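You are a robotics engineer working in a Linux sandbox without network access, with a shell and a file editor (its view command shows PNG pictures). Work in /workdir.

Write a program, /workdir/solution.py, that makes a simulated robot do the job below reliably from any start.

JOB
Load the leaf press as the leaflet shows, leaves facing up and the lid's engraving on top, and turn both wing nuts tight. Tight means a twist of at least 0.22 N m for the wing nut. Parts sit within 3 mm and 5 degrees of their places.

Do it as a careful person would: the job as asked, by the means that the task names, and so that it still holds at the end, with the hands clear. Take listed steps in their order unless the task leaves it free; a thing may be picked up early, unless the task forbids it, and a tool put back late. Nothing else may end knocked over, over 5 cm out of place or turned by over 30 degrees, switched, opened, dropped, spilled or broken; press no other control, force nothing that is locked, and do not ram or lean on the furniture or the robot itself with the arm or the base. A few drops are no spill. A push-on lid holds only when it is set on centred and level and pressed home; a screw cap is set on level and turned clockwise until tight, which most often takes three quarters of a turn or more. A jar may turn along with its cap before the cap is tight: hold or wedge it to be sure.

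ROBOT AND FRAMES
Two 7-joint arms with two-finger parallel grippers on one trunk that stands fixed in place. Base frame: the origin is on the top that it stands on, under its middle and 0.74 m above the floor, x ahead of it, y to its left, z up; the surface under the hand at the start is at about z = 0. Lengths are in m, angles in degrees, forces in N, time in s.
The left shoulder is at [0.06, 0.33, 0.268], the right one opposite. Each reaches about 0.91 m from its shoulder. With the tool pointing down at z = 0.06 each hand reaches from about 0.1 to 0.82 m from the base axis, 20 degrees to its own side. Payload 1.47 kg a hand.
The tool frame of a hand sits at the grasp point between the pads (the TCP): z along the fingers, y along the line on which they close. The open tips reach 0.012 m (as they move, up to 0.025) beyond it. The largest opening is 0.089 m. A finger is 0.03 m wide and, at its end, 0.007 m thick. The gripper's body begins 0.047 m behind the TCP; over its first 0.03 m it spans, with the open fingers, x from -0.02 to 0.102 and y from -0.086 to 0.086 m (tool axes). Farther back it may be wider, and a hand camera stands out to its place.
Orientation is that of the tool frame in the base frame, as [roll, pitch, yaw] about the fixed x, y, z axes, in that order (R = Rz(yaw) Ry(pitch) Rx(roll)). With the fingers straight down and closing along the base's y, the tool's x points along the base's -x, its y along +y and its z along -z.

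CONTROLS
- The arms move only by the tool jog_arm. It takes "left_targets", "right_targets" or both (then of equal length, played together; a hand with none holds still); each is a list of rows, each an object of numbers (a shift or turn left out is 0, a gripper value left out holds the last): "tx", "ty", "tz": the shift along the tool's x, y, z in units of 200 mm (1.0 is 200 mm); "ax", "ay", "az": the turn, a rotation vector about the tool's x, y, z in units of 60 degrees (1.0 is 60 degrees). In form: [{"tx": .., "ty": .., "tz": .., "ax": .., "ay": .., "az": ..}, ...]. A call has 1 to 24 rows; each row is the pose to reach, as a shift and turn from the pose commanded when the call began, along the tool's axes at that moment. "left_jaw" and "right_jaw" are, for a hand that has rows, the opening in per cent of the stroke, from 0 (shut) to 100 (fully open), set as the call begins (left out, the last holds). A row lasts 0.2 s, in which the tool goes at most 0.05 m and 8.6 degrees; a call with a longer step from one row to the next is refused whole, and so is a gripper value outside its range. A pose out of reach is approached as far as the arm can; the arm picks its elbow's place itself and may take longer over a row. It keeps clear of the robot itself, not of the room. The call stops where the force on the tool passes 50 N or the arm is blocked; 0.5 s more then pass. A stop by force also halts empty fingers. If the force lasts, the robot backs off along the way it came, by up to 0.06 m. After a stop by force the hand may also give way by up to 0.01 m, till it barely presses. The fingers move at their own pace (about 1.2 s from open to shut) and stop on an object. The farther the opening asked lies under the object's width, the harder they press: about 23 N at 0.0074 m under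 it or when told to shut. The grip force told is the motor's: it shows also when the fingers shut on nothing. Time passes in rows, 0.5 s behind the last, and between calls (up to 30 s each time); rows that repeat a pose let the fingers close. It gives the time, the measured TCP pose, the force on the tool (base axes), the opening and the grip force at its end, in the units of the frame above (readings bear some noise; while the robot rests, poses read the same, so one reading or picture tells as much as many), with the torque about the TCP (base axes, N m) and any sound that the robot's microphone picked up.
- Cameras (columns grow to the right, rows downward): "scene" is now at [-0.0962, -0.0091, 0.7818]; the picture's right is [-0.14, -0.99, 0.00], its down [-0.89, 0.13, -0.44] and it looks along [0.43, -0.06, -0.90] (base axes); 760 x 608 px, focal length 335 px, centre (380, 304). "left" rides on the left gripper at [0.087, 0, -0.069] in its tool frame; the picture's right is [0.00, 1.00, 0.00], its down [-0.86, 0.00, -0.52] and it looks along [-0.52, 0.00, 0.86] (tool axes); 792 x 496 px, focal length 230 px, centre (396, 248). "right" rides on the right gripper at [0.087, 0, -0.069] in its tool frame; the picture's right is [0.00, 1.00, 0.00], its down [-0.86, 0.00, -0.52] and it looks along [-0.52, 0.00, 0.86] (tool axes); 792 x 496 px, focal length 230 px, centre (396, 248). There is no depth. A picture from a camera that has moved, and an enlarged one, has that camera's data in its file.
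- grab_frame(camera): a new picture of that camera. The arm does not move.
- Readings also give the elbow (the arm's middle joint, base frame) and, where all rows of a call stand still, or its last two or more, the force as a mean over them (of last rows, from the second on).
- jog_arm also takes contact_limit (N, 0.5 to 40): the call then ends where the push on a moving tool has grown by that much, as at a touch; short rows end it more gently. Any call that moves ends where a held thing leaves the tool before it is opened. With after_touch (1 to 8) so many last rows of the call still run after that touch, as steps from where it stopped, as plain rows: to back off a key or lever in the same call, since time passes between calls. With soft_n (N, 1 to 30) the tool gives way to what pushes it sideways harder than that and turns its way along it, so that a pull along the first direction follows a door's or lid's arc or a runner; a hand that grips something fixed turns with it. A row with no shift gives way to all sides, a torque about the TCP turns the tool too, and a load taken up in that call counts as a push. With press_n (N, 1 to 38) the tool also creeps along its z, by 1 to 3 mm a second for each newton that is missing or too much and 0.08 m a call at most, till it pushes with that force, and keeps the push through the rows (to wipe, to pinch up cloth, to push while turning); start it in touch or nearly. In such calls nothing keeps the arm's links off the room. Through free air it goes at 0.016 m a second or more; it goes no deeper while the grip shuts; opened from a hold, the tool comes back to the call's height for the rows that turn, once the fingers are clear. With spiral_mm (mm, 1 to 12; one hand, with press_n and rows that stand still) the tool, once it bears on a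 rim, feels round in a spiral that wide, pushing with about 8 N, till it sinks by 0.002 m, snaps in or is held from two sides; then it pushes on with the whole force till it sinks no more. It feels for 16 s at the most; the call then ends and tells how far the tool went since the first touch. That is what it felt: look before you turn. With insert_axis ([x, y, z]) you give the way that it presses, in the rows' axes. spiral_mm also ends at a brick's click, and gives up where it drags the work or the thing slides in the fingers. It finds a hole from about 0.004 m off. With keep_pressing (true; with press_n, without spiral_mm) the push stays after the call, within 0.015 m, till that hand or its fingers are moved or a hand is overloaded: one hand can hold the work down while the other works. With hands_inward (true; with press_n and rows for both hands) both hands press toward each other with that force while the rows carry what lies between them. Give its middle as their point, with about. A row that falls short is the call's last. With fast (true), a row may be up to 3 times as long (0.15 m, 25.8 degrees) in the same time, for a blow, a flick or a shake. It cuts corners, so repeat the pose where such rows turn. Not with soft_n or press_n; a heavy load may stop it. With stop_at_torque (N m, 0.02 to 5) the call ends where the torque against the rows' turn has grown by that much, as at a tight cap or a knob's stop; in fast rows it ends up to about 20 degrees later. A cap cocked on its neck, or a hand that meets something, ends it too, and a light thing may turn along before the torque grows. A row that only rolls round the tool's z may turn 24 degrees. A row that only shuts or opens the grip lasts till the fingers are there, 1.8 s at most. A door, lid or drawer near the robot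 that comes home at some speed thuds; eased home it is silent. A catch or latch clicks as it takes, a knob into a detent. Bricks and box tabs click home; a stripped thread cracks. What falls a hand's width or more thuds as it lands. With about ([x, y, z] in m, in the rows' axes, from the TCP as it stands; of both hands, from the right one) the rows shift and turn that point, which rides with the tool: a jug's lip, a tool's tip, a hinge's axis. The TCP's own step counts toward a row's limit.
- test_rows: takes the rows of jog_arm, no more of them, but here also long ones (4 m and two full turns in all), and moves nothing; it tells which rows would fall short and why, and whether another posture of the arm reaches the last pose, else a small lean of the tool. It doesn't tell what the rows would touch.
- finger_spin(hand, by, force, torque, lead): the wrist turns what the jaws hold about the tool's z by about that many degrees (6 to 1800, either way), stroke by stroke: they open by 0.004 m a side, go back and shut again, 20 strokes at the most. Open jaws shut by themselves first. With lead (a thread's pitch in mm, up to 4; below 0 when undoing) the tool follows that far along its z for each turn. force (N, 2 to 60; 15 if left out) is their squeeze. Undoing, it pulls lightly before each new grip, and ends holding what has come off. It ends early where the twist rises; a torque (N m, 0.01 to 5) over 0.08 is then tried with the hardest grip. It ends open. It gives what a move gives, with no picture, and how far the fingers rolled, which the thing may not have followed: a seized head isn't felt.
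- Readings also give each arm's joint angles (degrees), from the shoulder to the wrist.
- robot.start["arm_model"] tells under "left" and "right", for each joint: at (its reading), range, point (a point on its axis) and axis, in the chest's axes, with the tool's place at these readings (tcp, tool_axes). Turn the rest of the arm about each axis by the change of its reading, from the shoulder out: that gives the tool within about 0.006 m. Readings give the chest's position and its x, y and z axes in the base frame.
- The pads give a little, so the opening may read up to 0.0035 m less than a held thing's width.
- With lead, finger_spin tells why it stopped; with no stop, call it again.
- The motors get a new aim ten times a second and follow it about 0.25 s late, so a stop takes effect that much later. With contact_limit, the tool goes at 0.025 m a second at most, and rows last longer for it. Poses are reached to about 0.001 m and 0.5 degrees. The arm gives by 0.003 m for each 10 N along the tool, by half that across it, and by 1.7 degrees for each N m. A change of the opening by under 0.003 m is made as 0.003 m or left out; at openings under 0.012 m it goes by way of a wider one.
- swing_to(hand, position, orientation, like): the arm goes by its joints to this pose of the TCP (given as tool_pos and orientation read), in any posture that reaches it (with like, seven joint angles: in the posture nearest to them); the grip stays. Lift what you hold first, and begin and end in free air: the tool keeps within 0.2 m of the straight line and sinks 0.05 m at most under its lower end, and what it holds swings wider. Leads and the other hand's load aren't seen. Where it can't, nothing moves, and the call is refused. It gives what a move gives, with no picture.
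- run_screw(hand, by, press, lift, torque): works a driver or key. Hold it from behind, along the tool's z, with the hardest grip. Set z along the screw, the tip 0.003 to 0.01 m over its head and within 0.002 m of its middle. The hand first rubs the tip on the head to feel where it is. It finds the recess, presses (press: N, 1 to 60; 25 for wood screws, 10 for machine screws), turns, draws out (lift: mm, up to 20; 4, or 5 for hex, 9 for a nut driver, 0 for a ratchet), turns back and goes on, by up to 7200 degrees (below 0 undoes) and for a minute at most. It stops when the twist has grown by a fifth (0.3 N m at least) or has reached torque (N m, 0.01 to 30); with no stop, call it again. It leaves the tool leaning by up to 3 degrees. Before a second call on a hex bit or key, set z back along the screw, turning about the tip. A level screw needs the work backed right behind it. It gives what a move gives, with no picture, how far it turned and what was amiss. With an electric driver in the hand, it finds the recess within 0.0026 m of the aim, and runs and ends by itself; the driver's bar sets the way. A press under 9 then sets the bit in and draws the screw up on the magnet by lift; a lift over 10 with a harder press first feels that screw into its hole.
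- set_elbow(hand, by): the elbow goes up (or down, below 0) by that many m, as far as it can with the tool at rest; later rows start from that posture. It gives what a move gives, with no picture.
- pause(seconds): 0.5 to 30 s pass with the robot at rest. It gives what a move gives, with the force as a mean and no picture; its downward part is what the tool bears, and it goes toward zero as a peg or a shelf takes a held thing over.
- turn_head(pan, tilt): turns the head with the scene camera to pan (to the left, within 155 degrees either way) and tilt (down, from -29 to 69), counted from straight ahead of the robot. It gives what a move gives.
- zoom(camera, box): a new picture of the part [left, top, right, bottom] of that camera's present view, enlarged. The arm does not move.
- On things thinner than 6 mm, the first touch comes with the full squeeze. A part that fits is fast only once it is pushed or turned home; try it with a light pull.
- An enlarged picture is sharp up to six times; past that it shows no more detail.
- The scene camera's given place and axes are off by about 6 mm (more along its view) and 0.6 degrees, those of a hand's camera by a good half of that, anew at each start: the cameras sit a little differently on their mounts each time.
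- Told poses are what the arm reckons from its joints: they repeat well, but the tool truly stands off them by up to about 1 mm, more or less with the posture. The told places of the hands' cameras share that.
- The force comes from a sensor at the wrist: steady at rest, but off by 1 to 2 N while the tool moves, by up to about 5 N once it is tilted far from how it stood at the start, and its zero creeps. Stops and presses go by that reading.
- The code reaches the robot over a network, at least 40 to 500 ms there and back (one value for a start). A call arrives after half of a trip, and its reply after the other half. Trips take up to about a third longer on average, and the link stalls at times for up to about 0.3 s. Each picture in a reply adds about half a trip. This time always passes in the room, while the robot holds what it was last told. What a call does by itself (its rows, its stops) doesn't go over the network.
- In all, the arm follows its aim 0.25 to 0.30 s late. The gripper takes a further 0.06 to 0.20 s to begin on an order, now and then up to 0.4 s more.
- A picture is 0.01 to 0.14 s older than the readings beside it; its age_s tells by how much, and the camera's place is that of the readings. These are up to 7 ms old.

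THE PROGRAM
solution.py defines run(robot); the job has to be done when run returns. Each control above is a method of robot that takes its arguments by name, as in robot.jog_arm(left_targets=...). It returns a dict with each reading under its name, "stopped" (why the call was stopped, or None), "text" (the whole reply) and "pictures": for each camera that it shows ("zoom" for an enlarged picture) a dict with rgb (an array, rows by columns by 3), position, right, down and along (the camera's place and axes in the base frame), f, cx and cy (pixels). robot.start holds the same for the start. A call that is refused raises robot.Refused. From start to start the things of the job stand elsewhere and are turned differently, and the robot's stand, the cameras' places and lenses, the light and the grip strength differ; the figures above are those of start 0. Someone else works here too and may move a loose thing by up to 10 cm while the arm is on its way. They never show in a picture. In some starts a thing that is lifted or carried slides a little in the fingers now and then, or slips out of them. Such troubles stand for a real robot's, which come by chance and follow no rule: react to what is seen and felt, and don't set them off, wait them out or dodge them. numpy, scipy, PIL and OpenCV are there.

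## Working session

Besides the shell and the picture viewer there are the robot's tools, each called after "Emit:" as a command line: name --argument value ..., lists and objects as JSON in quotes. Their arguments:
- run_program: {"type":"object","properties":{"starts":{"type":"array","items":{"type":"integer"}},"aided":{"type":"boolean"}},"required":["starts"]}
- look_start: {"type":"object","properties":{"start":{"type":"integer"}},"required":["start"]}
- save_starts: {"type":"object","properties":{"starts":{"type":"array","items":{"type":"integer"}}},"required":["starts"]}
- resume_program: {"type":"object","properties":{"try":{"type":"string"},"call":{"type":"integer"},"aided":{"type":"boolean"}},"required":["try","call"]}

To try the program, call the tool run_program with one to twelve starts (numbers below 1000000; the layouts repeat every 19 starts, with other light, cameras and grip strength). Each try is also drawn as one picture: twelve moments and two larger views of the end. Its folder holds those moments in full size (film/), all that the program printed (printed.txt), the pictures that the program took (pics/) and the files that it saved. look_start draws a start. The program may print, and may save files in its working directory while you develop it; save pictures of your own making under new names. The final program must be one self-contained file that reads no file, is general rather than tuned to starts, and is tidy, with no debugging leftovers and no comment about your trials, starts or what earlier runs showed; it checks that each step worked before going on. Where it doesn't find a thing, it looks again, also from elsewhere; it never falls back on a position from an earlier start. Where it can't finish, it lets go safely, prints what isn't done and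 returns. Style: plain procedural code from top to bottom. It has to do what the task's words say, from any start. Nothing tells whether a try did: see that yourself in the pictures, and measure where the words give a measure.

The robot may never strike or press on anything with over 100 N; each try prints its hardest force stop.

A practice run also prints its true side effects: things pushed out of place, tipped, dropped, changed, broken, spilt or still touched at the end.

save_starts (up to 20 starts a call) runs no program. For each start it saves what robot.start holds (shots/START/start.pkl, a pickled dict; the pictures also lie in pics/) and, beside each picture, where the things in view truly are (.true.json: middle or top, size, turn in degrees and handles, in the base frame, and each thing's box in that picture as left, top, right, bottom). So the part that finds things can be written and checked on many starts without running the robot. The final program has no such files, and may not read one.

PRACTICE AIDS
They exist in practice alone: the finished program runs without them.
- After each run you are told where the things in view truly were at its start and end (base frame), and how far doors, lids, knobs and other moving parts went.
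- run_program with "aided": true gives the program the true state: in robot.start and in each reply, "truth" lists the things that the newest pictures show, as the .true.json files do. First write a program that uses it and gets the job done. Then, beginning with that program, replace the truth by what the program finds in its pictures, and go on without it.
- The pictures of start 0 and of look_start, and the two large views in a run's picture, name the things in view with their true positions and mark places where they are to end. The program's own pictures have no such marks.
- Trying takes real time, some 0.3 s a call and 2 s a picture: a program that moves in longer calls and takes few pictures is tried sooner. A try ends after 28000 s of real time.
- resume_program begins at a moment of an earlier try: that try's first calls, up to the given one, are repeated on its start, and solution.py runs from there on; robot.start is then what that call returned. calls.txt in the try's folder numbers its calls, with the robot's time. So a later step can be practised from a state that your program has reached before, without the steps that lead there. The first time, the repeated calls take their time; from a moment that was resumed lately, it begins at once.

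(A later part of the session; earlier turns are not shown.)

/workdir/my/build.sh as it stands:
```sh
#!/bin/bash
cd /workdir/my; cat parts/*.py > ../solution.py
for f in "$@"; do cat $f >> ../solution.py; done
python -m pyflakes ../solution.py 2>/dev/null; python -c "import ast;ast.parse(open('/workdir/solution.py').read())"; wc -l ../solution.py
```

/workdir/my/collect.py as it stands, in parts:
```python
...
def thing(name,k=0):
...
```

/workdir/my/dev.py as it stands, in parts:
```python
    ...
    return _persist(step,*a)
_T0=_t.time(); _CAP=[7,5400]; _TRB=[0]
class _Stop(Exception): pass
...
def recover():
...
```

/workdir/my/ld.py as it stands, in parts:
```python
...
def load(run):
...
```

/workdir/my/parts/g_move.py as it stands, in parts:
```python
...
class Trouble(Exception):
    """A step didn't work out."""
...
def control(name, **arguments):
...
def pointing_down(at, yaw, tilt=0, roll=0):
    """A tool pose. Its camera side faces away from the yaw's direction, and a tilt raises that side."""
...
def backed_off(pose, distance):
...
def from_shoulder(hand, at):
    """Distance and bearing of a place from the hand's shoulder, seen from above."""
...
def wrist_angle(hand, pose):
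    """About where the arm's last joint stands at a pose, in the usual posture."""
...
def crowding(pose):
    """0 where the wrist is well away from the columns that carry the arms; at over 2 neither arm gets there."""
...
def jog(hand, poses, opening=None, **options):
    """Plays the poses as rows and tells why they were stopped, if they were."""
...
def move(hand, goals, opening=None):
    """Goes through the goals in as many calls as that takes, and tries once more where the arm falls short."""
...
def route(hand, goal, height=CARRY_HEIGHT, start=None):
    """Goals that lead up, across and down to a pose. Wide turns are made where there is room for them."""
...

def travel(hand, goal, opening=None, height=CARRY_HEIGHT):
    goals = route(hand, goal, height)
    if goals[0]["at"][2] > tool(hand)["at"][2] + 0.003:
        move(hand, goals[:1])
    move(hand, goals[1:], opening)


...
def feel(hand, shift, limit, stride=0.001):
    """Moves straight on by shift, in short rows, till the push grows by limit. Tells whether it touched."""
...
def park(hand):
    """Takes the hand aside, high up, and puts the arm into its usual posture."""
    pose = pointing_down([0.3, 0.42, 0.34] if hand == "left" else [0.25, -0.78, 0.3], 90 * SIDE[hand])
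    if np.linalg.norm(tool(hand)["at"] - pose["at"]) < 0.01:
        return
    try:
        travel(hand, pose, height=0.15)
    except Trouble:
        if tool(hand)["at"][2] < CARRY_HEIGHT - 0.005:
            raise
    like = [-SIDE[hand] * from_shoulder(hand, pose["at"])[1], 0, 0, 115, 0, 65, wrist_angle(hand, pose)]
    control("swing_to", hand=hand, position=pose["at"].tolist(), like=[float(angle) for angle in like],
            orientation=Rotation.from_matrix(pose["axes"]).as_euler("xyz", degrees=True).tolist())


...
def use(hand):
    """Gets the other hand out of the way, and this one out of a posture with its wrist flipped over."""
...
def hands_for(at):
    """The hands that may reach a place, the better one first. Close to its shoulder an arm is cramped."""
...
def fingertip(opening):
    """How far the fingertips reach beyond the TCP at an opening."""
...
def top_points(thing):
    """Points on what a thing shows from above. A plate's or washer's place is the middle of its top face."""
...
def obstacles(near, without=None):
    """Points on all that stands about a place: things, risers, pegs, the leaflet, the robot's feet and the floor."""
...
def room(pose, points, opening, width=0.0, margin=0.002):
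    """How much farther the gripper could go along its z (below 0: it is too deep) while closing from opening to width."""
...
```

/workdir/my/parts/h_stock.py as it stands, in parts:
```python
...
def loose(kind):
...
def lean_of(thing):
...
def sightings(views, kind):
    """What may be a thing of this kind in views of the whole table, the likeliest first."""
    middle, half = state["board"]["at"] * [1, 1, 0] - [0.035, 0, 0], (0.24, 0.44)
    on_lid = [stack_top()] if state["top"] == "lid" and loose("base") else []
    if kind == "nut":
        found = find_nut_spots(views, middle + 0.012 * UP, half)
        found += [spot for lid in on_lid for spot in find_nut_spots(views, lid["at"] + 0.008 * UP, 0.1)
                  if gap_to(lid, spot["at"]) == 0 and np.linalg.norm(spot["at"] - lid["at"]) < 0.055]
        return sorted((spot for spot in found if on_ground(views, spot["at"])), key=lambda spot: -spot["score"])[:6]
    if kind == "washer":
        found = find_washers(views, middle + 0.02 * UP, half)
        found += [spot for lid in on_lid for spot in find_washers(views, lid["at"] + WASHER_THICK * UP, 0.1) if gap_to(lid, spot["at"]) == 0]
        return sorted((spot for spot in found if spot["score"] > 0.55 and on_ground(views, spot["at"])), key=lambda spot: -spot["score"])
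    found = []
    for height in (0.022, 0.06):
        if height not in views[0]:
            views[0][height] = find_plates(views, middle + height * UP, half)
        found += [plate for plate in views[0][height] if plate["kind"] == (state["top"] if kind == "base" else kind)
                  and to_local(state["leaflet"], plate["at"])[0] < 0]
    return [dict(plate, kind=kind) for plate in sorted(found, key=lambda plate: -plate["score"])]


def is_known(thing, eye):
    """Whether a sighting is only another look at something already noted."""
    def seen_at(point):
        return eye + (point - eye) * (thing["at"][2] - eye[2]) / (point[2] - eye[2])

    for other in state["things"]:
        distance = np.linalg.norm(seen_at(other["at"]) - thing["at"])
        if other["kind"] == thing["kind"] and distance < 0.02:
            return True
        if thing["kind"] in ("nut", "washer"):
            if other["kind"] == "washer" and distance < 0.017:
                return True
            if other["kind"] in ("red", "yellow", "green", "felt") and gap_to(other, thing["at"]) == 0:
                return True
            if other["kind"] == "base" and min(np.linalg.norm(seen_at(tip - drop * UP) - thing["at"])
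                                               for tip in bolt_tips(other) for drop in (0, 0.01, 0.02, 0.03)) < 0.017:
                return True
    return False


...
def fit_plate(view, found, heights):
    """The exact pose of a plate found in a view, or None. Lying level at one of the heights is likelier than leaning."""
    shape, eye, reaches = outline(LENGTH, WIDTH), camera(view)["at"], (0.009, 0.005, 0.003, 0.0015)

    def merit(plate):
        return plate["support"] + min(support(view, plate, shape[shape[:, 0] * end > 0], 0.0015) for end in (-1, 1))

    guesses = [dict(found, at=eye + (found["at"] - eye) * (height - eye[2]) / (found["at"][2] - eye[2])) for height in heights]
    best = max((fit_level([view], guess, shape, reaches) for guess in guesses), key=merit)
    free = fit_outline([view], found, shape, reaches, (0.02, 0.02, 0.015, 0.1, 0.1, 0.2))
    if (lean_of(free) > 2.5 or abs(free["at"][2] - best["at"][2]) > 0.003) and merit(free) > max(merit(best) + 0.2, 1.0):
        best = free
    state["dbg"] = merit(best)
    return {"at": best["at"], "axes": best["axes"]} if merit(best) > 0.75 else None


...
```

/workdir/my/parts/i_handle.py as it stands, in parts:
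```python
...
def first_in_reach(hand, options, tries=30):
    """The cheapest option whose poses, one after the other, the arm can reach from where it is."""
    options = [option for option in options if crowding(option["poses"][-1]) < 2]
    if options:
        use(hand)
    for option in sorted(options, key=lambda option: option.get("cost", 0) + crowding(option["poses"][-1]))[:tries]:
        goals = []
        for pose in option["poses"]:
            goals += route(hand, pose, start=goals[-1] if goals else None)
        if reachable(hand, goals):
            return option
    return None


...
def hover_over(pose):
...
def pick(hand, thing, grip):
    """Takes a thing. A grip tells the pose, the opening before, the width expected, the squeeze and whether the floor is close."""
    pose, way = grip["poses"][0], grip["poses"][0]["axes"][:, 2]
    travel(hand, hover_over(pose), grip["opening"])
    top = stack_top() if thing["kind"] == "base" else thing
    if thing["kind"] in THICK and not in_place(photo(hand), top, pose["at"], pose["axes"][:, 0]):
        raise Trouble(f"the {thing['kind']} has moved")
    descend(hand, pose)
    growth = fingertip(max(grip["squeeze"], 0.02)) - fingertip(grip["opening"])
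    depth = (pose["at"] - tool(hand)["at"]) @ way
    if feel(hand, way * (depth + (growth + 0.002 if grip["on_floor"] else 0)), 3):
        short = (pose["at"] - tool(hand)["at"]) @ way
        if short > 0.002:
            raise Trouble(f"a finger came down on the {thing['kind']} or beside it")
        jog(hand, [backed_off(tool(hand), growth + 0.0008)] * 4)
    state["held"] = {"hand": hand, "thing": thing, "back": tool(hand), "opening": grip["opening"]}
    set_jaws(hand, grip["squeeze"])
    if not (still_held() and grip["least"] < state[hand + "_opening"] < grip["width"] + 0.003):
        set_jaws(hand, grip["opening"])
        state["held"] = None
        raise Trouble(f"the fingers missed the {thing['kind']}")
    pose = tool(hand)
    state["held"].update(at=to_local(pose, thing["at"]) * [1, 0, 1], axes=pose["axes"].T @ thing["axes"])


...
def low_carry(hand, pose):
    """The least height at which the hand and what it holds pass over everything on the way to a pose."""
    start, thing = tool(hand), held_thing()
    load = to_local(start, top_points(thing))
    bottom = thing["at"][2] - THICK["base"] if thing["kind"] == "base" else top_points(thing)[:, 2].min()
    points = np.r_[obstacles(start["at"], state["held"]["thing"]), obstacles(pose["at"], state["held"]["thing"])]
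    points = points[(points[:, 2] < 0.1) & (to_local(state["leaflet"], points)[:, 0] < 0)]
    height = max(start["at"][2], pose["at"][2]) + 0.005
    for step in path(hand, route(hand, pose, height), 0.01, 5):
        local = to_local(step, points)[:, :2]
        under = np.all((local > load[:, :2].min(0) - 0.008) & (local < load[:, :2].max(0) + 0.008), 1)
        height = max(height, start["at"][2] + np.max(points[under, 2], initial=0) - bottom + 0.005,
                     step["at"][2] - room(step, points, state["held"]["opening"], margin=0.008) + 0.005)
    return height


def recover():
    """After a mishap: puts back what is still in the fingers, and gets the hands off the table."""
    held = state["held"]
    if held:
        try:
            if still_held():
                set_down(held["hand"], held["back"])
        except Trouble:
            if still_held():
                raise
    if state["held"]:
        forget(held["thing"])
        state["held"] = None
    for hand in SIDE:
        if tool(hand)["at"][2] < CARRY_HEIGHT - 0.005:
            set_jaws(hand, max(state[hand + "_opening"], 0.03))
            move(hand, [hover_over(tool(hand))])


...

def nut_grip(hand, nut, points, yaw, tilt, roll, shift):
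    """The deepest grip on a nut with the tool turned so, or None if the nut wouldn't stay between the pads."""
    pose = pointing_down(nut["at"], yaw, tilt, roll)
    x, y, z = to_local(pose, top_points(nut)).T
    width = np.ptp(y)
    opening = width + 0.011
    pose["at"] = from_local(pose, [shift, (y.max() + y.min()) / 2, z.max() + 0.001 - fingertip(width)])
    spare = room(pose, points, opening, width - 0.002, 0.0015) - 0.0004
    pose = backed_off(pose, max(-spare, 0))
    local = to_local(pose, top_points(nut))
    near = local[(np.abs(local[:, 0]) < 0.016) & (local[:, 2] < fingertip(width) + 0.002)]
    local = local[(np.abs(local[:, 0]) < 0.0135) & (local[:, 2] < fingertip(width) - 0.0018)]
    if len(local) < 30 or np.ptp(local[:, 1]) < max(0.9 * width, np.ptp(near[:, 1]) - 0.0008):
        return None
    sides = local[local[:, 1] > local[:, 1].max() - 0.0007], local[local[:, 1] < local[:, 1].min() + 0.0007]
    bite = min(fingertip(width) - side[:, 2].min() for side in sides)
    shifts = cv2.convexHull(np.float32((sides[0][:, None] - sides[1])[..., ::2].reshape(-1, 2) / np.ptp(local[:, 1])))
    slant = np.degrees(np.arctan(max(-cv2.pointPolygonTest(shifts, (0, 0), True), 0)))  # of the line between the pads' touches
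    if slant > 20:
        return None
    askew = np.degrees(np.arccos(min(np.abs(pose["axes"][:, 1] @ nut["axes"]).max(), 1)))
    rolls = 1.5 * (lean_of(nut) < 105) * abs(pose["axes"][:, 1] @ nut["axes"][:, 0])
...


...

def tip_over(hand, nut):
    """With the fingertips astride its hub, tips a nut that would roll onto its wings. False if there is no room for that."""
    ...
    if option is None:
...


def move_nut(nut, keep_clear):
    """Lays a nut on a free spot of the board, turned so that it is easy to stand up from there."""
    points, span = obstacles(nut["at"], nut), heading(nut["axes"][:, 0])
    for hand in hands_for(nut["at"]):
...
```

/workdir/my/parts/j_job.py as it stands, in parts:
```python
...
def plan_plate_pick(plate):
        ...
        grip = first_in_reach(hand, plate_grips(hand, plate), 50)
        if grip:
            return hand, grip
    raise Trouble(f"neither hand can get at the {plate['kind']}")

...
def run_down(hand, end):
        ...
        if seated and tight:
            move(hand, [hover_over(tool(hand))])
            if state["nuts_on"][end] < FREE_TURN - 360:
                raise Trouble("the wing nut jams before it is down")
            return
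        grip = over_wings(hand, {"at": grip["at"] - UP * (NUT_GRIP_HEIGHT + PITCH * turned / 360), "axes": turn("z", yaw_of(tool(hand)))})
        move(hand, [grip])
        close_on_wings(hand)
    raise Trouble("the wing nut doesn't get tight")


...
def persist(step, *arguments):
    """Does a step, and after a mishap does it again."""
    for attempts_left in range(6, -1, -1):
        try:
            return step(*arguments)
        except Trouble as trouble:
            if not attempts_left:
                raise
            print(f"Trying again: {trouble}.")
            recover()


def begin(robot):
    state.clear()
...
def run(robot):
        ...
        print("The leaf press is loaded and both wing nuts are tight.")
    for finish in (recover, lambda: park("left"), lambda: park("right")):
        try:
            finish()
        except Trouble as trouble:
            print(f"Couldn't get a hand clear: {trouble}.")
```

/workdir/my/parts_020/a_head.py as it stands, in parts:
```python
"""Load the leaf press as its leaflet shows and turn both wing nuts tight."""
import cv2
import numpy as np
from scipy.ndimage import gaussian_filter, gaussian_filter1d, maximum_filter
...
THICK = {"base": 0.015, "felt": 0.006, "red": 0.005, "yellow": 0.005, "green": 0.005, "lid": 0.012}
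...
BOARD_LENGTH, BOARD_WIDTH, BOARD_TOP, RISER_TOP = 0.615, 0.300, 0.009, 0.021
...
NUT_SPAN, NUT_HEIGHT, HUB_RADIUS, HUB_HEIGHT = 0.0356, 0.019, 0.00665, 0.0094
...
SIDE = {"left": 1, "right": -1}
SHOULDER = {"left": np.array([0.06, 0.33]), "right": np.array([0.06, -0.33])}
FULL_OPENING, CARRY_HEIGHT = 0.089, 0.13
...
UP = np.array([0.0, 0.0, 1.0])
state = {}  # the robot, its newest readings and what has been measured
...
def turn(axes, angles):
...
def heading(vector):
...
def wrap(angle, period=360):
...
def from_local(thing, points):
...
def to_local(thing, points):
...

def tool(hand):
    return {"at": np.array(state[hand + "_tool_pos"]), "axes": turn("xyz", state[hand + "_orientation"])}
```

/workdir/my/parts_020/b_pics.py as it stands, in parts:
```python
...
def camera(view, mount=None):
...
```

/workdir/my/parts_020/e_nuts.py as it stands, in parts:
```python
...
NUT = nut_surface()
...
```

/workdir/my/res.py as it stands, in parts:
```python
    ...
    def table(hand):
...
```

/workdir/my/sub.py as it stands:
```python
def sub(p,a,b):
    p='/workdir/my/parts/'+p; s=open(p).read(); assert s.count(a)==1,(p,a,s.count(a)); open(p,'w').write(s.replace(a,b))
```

```bash
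cd /workdir/my; cp -r parts parts_025; cat > e1.py <<'E'
from sub import sub
sub('a_head.py','import cv2\n','from itertools import product\n\nimport cv2\n')
sub('a_head.py','''def tool(hand):''','''def along_ray(eye, point, height):
    """Where the line of sight through a point comes to a height."""
    return eye + (point - eye) * (height - eye[2]) / (point[2] - eye[2])


def tool(hand):''')
sub('g_move.py','''def travel(hand, goal, opening=None, height=CARRY_HEIGHT):
    goals = route(hand, goal, height)
    if goals[0]["at"][2] > tool(hand)["at"][2] + 0.003:
        move(hand, goals[:1])
    move(hand, goals[1:], opening)
''','''def raise_elbow(hand):
    """On long ways the elbow tends to sink toward the mast, where the arm would block itself."""
    inward = turn("z", from_shoulder(hand, tool(hand)["at"])[1] - 90 * SIDE[hand])[:2, 0]
    for allowed in (0.11, 0.07, 0.07, 0.07):
        if (state[hand + "_elbow"][:2] - SHOULDER[hand]) @ inward < allowed:
            return
        control("set_elbow", hand=hand, by=0.3)


def travel(hand, goal, opening=None, height=CARRY_HEIGHT):
    goals = route(hand, goal, height)
    if goals[0]["at"][2] > tool(hand)["at"][2] + 0.003:
        move(hand, goals[:1])
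    move(hand, goals[1:], opening)
    if goal["at"][2] > CARRY_HEIGHT - 0.001 and lean_of(goal) > 160:
        raise_elbow(hand)
''')
sub('g_move.py','''        travel(hand, pose, height=0.15)
    except Trouble:''','''        travel(hand, pose, height=0.15)
    except Trouble:''')
sub('h_stock.py','''    return [dict(plate, kind=kind) for plate in sorted(found, key=lambda plate: -plate["score"])]
''','''    if kind != "base":
        found = [dict(plate, at=along_ray(camera(views[0])["at"], plate["at"], max(plate["at"][2], RISER_TOP + THICK[kind]))) for plate in found]
    return [dict(plate, kind=kind) for plate in sorted(found, key=lambda plate: -plate["score"])]
''')
sub('h_stock.py','''    def seen_at(point):
        return eye + (point - eye) * (thing["at"][2] - eye[2]) / (point[2] - eye[2])

    for other in state["things"]:
        distance = np.linalg.norm(seen_at(other["at"]) - thing["at"])
''','''    def distance_to(point):
        return np.linalg.norm(along_ray(eye, point, thing["at"][2]) - thing["at"])

    for other in state["things"]:
        distance = distance_to(other["at"])
''')
sub('h_stock.py','''min(np.linalg.norm(seen_at(tip - drop * UP) - thing["at"])
                                               for tip in bolt_tips(other) for drop in (0, 0.01, 0.02, 0.03)) < 0.017:''','''min(distance_to(tip - drop * UP) for tip in bolt_tips(other) for drop in (0, 0.01, 0.02, 0.03)) < 0.017:''')
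sub('h_stock.py','''dict(found, at=eye + (found["at"] - eye) * (height - eye[2]) / (found["at"][2] - eye[2])) for height in heights]''','''dict(found, at=along_ray(eye, found["at"], height)) for height in heights]''')

sub('i_handle.py','''    """The cheapest option whose poses, one after the other, the arm can reach from where it is."""
    options = [option for option in options if crowding(option["poses"][-1]) < 2]
    if options:
        use(hand)
    for option in sorted(options, key=lambda option: option.get("cost", 0) + crowding(option["poses"][-1]))[:tries]:
''','''    """The cheapest option whose poses, one after the other, the arm can reach from where it is. After mishaps chance has a say."""
    def cost(option):
        return option.get("cost", 0) + crowding(option["poses"][-1]) + state["random"].uniform(0, state["mishaps"])

    options = [option for option in options if crowding(option["poses"][-1]) < 2]
    if options:
        use(hand)
    for option in sorted(options, key=cost)[:tries]:
''')
sub('i_handle.py','''    if feel(hand, way * (depth + (growth + 0.002 if grip["on_floor"] else 0)), 3):
        short = (pose["at"] - tool(hand)["at"]) @ way
        if short > 0.002:
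            raise Trouble(f"a finger came down on the {thing['kind']} or beside it")
        jog(hand, [backed_off(tool(hand), growth + 0.0008)] * 4)
''','''    touched = feel(hand, way * (depth + (growth + 0.002 if grip["on_floor"] else 0)), 3)
    if (pose["at"] - tool(hand)["at"]) @ way > (0.002 if touched else 0.003):
        raise Trouble(f"the fingers don't get down round the {thing['kind']}")
    if touched:
        jog(hand, [backed_off(tool(hand), growth + 0.0008)] * 4)
''')
sub('i_handle.py','''    bottom = thing["at"][2] - THICK["base"] if thing["kind"] == "base" else top_points(thing)[:, 2].min()
''','''    bottom = thing["at"][2] - (THICK["base"] if thing["kind"] == "base" else NUT_SPAN / 2)
''')
sub('i_handle.py','''    height = max(start["at"][2], pose["at"][2]) + 0.005''','''    height = max(start["at"][2], pose["at"][2]) + 0.008''')
sub('i_handle.py','''- bottom + 0.005,''','''- bottom + 0.008,''')
sub('i_handle.py','''    """After a mishap: puts back what is still in the fingers, and gets the hands off the table."""''','''    """Puts back what is still in the fingers after a mishap, and takes both hands aside."""''')
sub('i_handle.py','''            move(hand, [hover_over(tool(hand))])


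def plate_grips''','''            move(hand, [hover_over(tool(hand))])
    for hand in SIDE:
        try:
            park(hand)
        except Trouble as trouble:
            print(f"The {hand} hand stays where it is: {trouble}.")


def plate_grips''')
s=open('parts/i_handle.py').read()
a=s.index('def nut_grip('); b=s.index('def tip_over')
s=s[:a]+'''def nut_grip(nut, points, yaw, tilt, roll, shift):
    """The deepest grip on a nut with the tool turned so, or None. In a grip that isn't sure the nut may turn or slide as the pads close."""
    pose = pointing_down(nut["at"], yaw, tilt, roll)
    x, y, z = to_local(pose, top_points(nut)).T
    width = np.ptp(y)
    opening = width + 0.011
    pose["at"] = from_local(pose, [shift, (y.max() + y.min()) / 2, z.max() + 0.001 - fingertip(width)])
    spare = room(pose, points, opening, width - 0.002, 0.0015) - 0.0004
    pose = backed_off(pose, max(-spare, 0))
    local = to_local(pose, top_points(nut))
    near = local[(np.abs(local[:, 0]) < 0.016) & (local[:, 2] < fingertip(width) + 0.002)]
    local = local[(np.abs(local[:, 0]) < 0.0135) & (local[:, 2] < fingertip(width) - 0.0018)]
    if len(local) < 30:
        return None
    on_slope = np.ptp(local[:, 1]) < max(0.9 * width, np.ptp(near[:, 1]) - 0.0008)
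    sides = local[local[:, 1] > local[:, 1].max() - 0.0007], local[local[:, 1] < local[:, 1].min() + 0.0007]
    bite = min(fingertip(width) - side[:, 2].min() for side in sides)
    shifts = cv2.convexHull(np.float32((sides[0][:, None] - sides[1])[..., ::2].reshape(-1, 2) / np.ptp(local[:, 1])))
    slant = np.degrees(np.arctan(max(-cv2.pointPolygonTest(shifts, (0, 0), True), 0)))  # of the line between the pads' touches
    askew = np.degrees(np.arccos(min(np.abs(pose["axes"][:, 1] @ nut["axes"]).max(), 1)))
    rolls = 1.5 * (lean_of(nut) < 105) * abs(pose["axes"][:, 1] @ nut["axes"][:, 0])
    return {"poses": [pose], "opening": opening, "width": width + 0.002, "least": 0.0025, "squeeze": 0.0, "on_floor": spare < 0.002,
            "sure": slant < 20 and not on_slope,
            "cost": slant / 5 + askew / 20 + rolls + 6 * (1 - len(local) / len(NUT)) * on_slope - min(bite, 0.005) / 0.0012 + (abs(tilt) + abs(roll)) / 25}


def pinches(nut, points):
    """Grips of the left hand on the wing tips of a nut that lies on them, with the camera on the wings' side."""
    yaw = heading(nut["axes"][:, 0]) + 90
    yaw += 180 * (turn("z", yaw)[:, 0] @ nut["axes"][:, 2] > 0)
    grips = [nut_grip(nut, points, yaw, 0, roll, shift) for shift in (0.0095, 0.007) for roll in (0, -12, 12)]
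    return [dict(grip, least=0.031) for grip in grips if grip and grip["sure"] and grip["width"] > 0.033]


'''+s[b:]
a=s.index('    points, span = obstacles(nut["at"], nut), heading'); b=s.index('        if grip:\n            break\n    else:')
s=s[:a]+'''    points, span, grips = obstacles(nut["at"], nut), heading(nut["axes"][:, 0]), []
    for change, tilt, roll in product(range(0, 360, 15), (0, -12, 15, -24, 30, -34, 45), (0, -13, 13, -26, 26)):
        found = [nut_grip(nut, points, span + change, tilt, roll, shift) for shift in (0, -0.005, 0.005, -0.009, 0.009, 0.012 * np.sign(tilt))]
        grips += sorted(filter(None, found), key=lambda grip: (not grip["sure"], grip["cost"]))[:1]
    for sure, hand in product((True, False), hands_for(nut["at"])):
        grip = first_in_reach(hand, [dict(grip, cost=grip["cost"] + abs(wrist_angle(hand, grip["poses"][0])) / 300)
                                     for grip in grips if grip["sure"] == sure], 80)
'''+s[b:]
open('parts/i_handle.py','w').write(s)
sub('j_job.py','''    for attempts_left in range(6, -1, -1):
        try:
            return step(*arguments)
        except Trouble as trouble:
            if not attempts_left:
                raise
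''','''    for state["mishaps"] in range(8):
        try:
            return step(*arguments)
        except Trouble as trouble:
            if state["mishaps"] == 7:
                raise
''')
sub('j_job.py','''    for finish in (recover, lambda: park("left"), lambda: park("right")):
        try:
            finish()
        except Trouble as trouble:
            print(f"Couldn't get a hand clear: {trouble}.")''','''    try:
        recover()
    except Trouble as trouble:
        print(f"Couldn't get a hand clear: {trouble}.")''')
E
python e1.py; ./build.sh dev.py
cat > t30.py <<'E'
from off2 import *
import pickle,time
def ld(run,call):
    state.clear(); state.update(pickle.load(open(f'../runs/{run}/state_{call}.pkl','rb')))
for run,call,near in (('025_start13',132,(0.151,-0.272)),('025_start14',129,(0.171,-0.306)),('025_start18',205,(0.109,-0.231))):
    ld(run,call)
    nut=min(loose('nut'),key=lambda n:np.hypot(*(n['at'][:2]-near)))
    state['things']=[t for t in state['things'] if t['kind'] in('nut','base')]
    points, span,G = obstacles(nut["at"], nut), heading(nut["axes"][:, 0]),[]
    t0=time.time()
    for change, tilt, roll in product(range(0, 360, 15), (0, -12, 15, -24, 30, -34, 45), (0, -13, 13, -26, 26)):
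        found = [(lambda g:g and dict(g,p=(change,tilt,roll,shift)))(nut_grip(nut, points, span + change, tilt, roll, shift)) for shift in (0, -0.005, 0.005, -0.009, 0.009, 0.012 * np.sign(tilt))]
        G += sorted(filter(None, found), key=lambda grip: (not grip["sure"], grip["cost"]))[:1]
    print(run,len(G),time.time()-t0)
    for g in G: g['cr']=crowding(g['poses'][0])
    for sure in (1,0):
      H=[g for g in G if g['sure']==sure and g['cr']<2]; print(len(H))
      for g in sorted(H,key=lambda g:g['cost']+g['cr'])[:7]:
        p=g['poses'][0]
        print('  ',g['p'],f"cost {g['cost']:.1f} cr {g['cr']:.1f} w {g['width']*1e3:.0f} dir {wrap(heading(-p['axes'][:,2])-from_shoulder('right',nut['at'])[1]):.0f} lean {180-lean_of(p):.0f} wrist {wrist_angle('right',p):.0f} tipz {backed_off(p,-.024)['at'][2]*1e3:.1f}")
E
python t30.py
```

```text
1901 ../solution.py
025_start13 192 1.3966050148010254
19
   (270, -24, 0, np.float64(-0.012)) cost -1.5 cr 0.5 w 37 dir -51 lean 24 wrist 52 tipz 7.6
   (90, 45, 0, np.float64(0.012)) cost 0.5 cr 0.0 w 37 dir -51 lean 45 wrist -132 tipz 12.2
   (285, -12, 0, np.float64(-0.012)) cost -1.2 cr 2.0 w 37 dir -36 lean 12 wrist 39 tipz 4.5
   (285, -24, 0, np.float64(-0.012)) cost 0.9 cr 0.2 w 37 dir -36 lean 24 wrist 37 tipz 7.6
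   (255, -24, 0, np.float64(-0.012)) cost 1.0 cr 1.0 w 37 dir -66 lean 24 wrist 67 tipz 7.6
   (315, -34, 0, -0.005) cost 2.1 cr 0.0 w 32 dir -6 lean 34 wrist 7 tipz 10.2
   (75, 30, 0, np.float64(0.012)) cost 1.9 cr 0.2 w 37 dir -66 lean 30 wrist -114 tipz 9.1
135
   (0, -24, 0, 0) cost 1.0 cr 0.0 w 21 dir 39 lean 24 wrist -36 tipz 8.0
   (0, -34, 0, -0.009) cost 2.0 cr 0.0 w 21 dir 39 lean 34 wrist -38 tipz 10.5
   (180, 30, 0, 0.009) cost 2.0 cr 0.0 w 21 dir 39 lean 30 wrist 142 tipz 10.9
   (0, -12, 0, 0) cost 0.4 cr 1.7 w 21 dir 39 lean 12 wrist -38 tipz 5.0
   (180, 45, 0, np.float64(0.012)) cost 2.6 cr 0.0 w 21 dir 39 lean 45 wrist 143 tipz 12.6
   (15, -24, 0, -0.005) cost 2.3 cr 0.4 w 26 dir 54 lean 24 wrist -52 tipz 8.2
   (180, 0, -13, 0) cost 1.3 cr 1.7 w 22 dir -51 lean 13 wrist 138 tipz 6.9
025_start14 149 1.3034217357635498
0
102
   (90, -12, 0, -0.005) cost 1.9 cr 1.3 w 37 dir 10 lean 12 wrist -10 tipz 13.4
   (270, 30, 0, np.float64(0.012)) cost 3.2 cr 0.0 w 37 dir 10 lean 30 wrist 170 tipz 18.1
   (255, 30, 0, np.float64(0.012)) cost 3.3 cr 0.0 w 37 dir -5 lean 30 wrist -175 tipz 9.2
   (90, -24, 0, -0.009) cost 3.4 cr 0.0 w 37 dir 10 lean 24 wrist -10 tipz 16.6
   (75, -24, 0, np.float64(-0.012)) cost 3.8 cr 0.0 w 37 dir -5 lean 24 wrist 5 tipz 7.7
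   (90, -34, 0, np.float64(-0.012)) cost 3.8 cr 0.0 w 37 dir 10 lean 34 wrist -9 tipz 19.0
   (105, -34, -13, np.float64(-0.012)) cost 4.2 cr 0.0 w 35 dir 47 lean 36 wrist -28 tipz 16.0
025_start18 97 1.3726894855499268
18
   (105, -34, 0, -0.009) cost 0.4 cr 0.1 w 37 dir 81 lean 34 wrist -78 tipz 10.8
   (285, 45, 0, 0.009) cost 0.8 cr 0.0 w 37 dir 81 lean 45 wrist 104 tipz 12.4
   (285, 30, 0, 0.005) cost 0.6 cr 0.5 w 37 dir 81 lean 30 wrist 103 tipz 9.2
   (105, -24, 0, -0.005) cost 0.8 cr 1.3 w 37 dir 81 lean 24 wrist -78 tipz 8.9
   (120, 45, 13, np.float64(0.012)) cost 2.7 cr 0.0 w 32 dir -66 lean 46 wrist -109 tipz 16.1
   (150, 30, 0, 0.005) cost 3.0 cr 0.0 w 29 dir -54 lean 30 wrist -129 tipz 9.6
   (135, 15, 0, 0) cost 1.6 cr 1.8 w 32 dir -69 lean 15 wrist -113 tipz 5.6
54
   (0, -24, 0, -0.009) cost 1.5 cr 0.0 w 21 dir -24 lean 24 wrist 24 tipz 8.2
   (180, 30, 0, 0.009) cost 1.9 cr 0.0 w 21 dir -24 lean 30 wrist -157 tipz 9.6
   (180, 45, 0, np.float64(0.012)) cost 2.6 cr 0.0 w 21 dir -24 lean 45 wrist -157 tipz 12.8
   (0, -24, 13, np.float64(-0.012)) cost 4.0 cr 0.1 w 23 dir -53 lean 27 wrist 27 tipz 12.9
   (0, -12, 0, np.float64(-0.012)) cost 2.4 cr 1.8 w 21 dir -24 lean 12 wrist 26 tipz 5.0
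   (0, -12, 13, -0.009) cost 2.7 cr 1.9 w 23 dir -72 lean 18 wrist 24 tipz 10.3
   (0, -12, -13, np.float64(-0.012)) cost 3.8 cr 0.8 w 23 dir 24 lean 18 wrist 25 tipz 9.8
```

```bash
cd /workdir/my; cat > e2.py <<'E'
from sub import sub
sub('j_job.py','''    for state["mishaps"] in range(8):
        try:
            return step(*arguments)
        except Trouble as trouble:
            if state["mishaps"] == 7:
                raise
''','''    state["mishaps"] = 0
    while True:
        try:
            return step(*arguments)
        except Trouble as trouble:
            state["mishaps"] += 1
            if state["mishaps"] > 7:
                raise
''')
E
python e2.py; sed -i "s/^_T0=_t.time(); _CAP=\[7,5400\]/_T0=_t.time(); _CAP=[8,6000]/" dev.py; ./build.sh dev.py
```

```text
1903 ../solution.py
```

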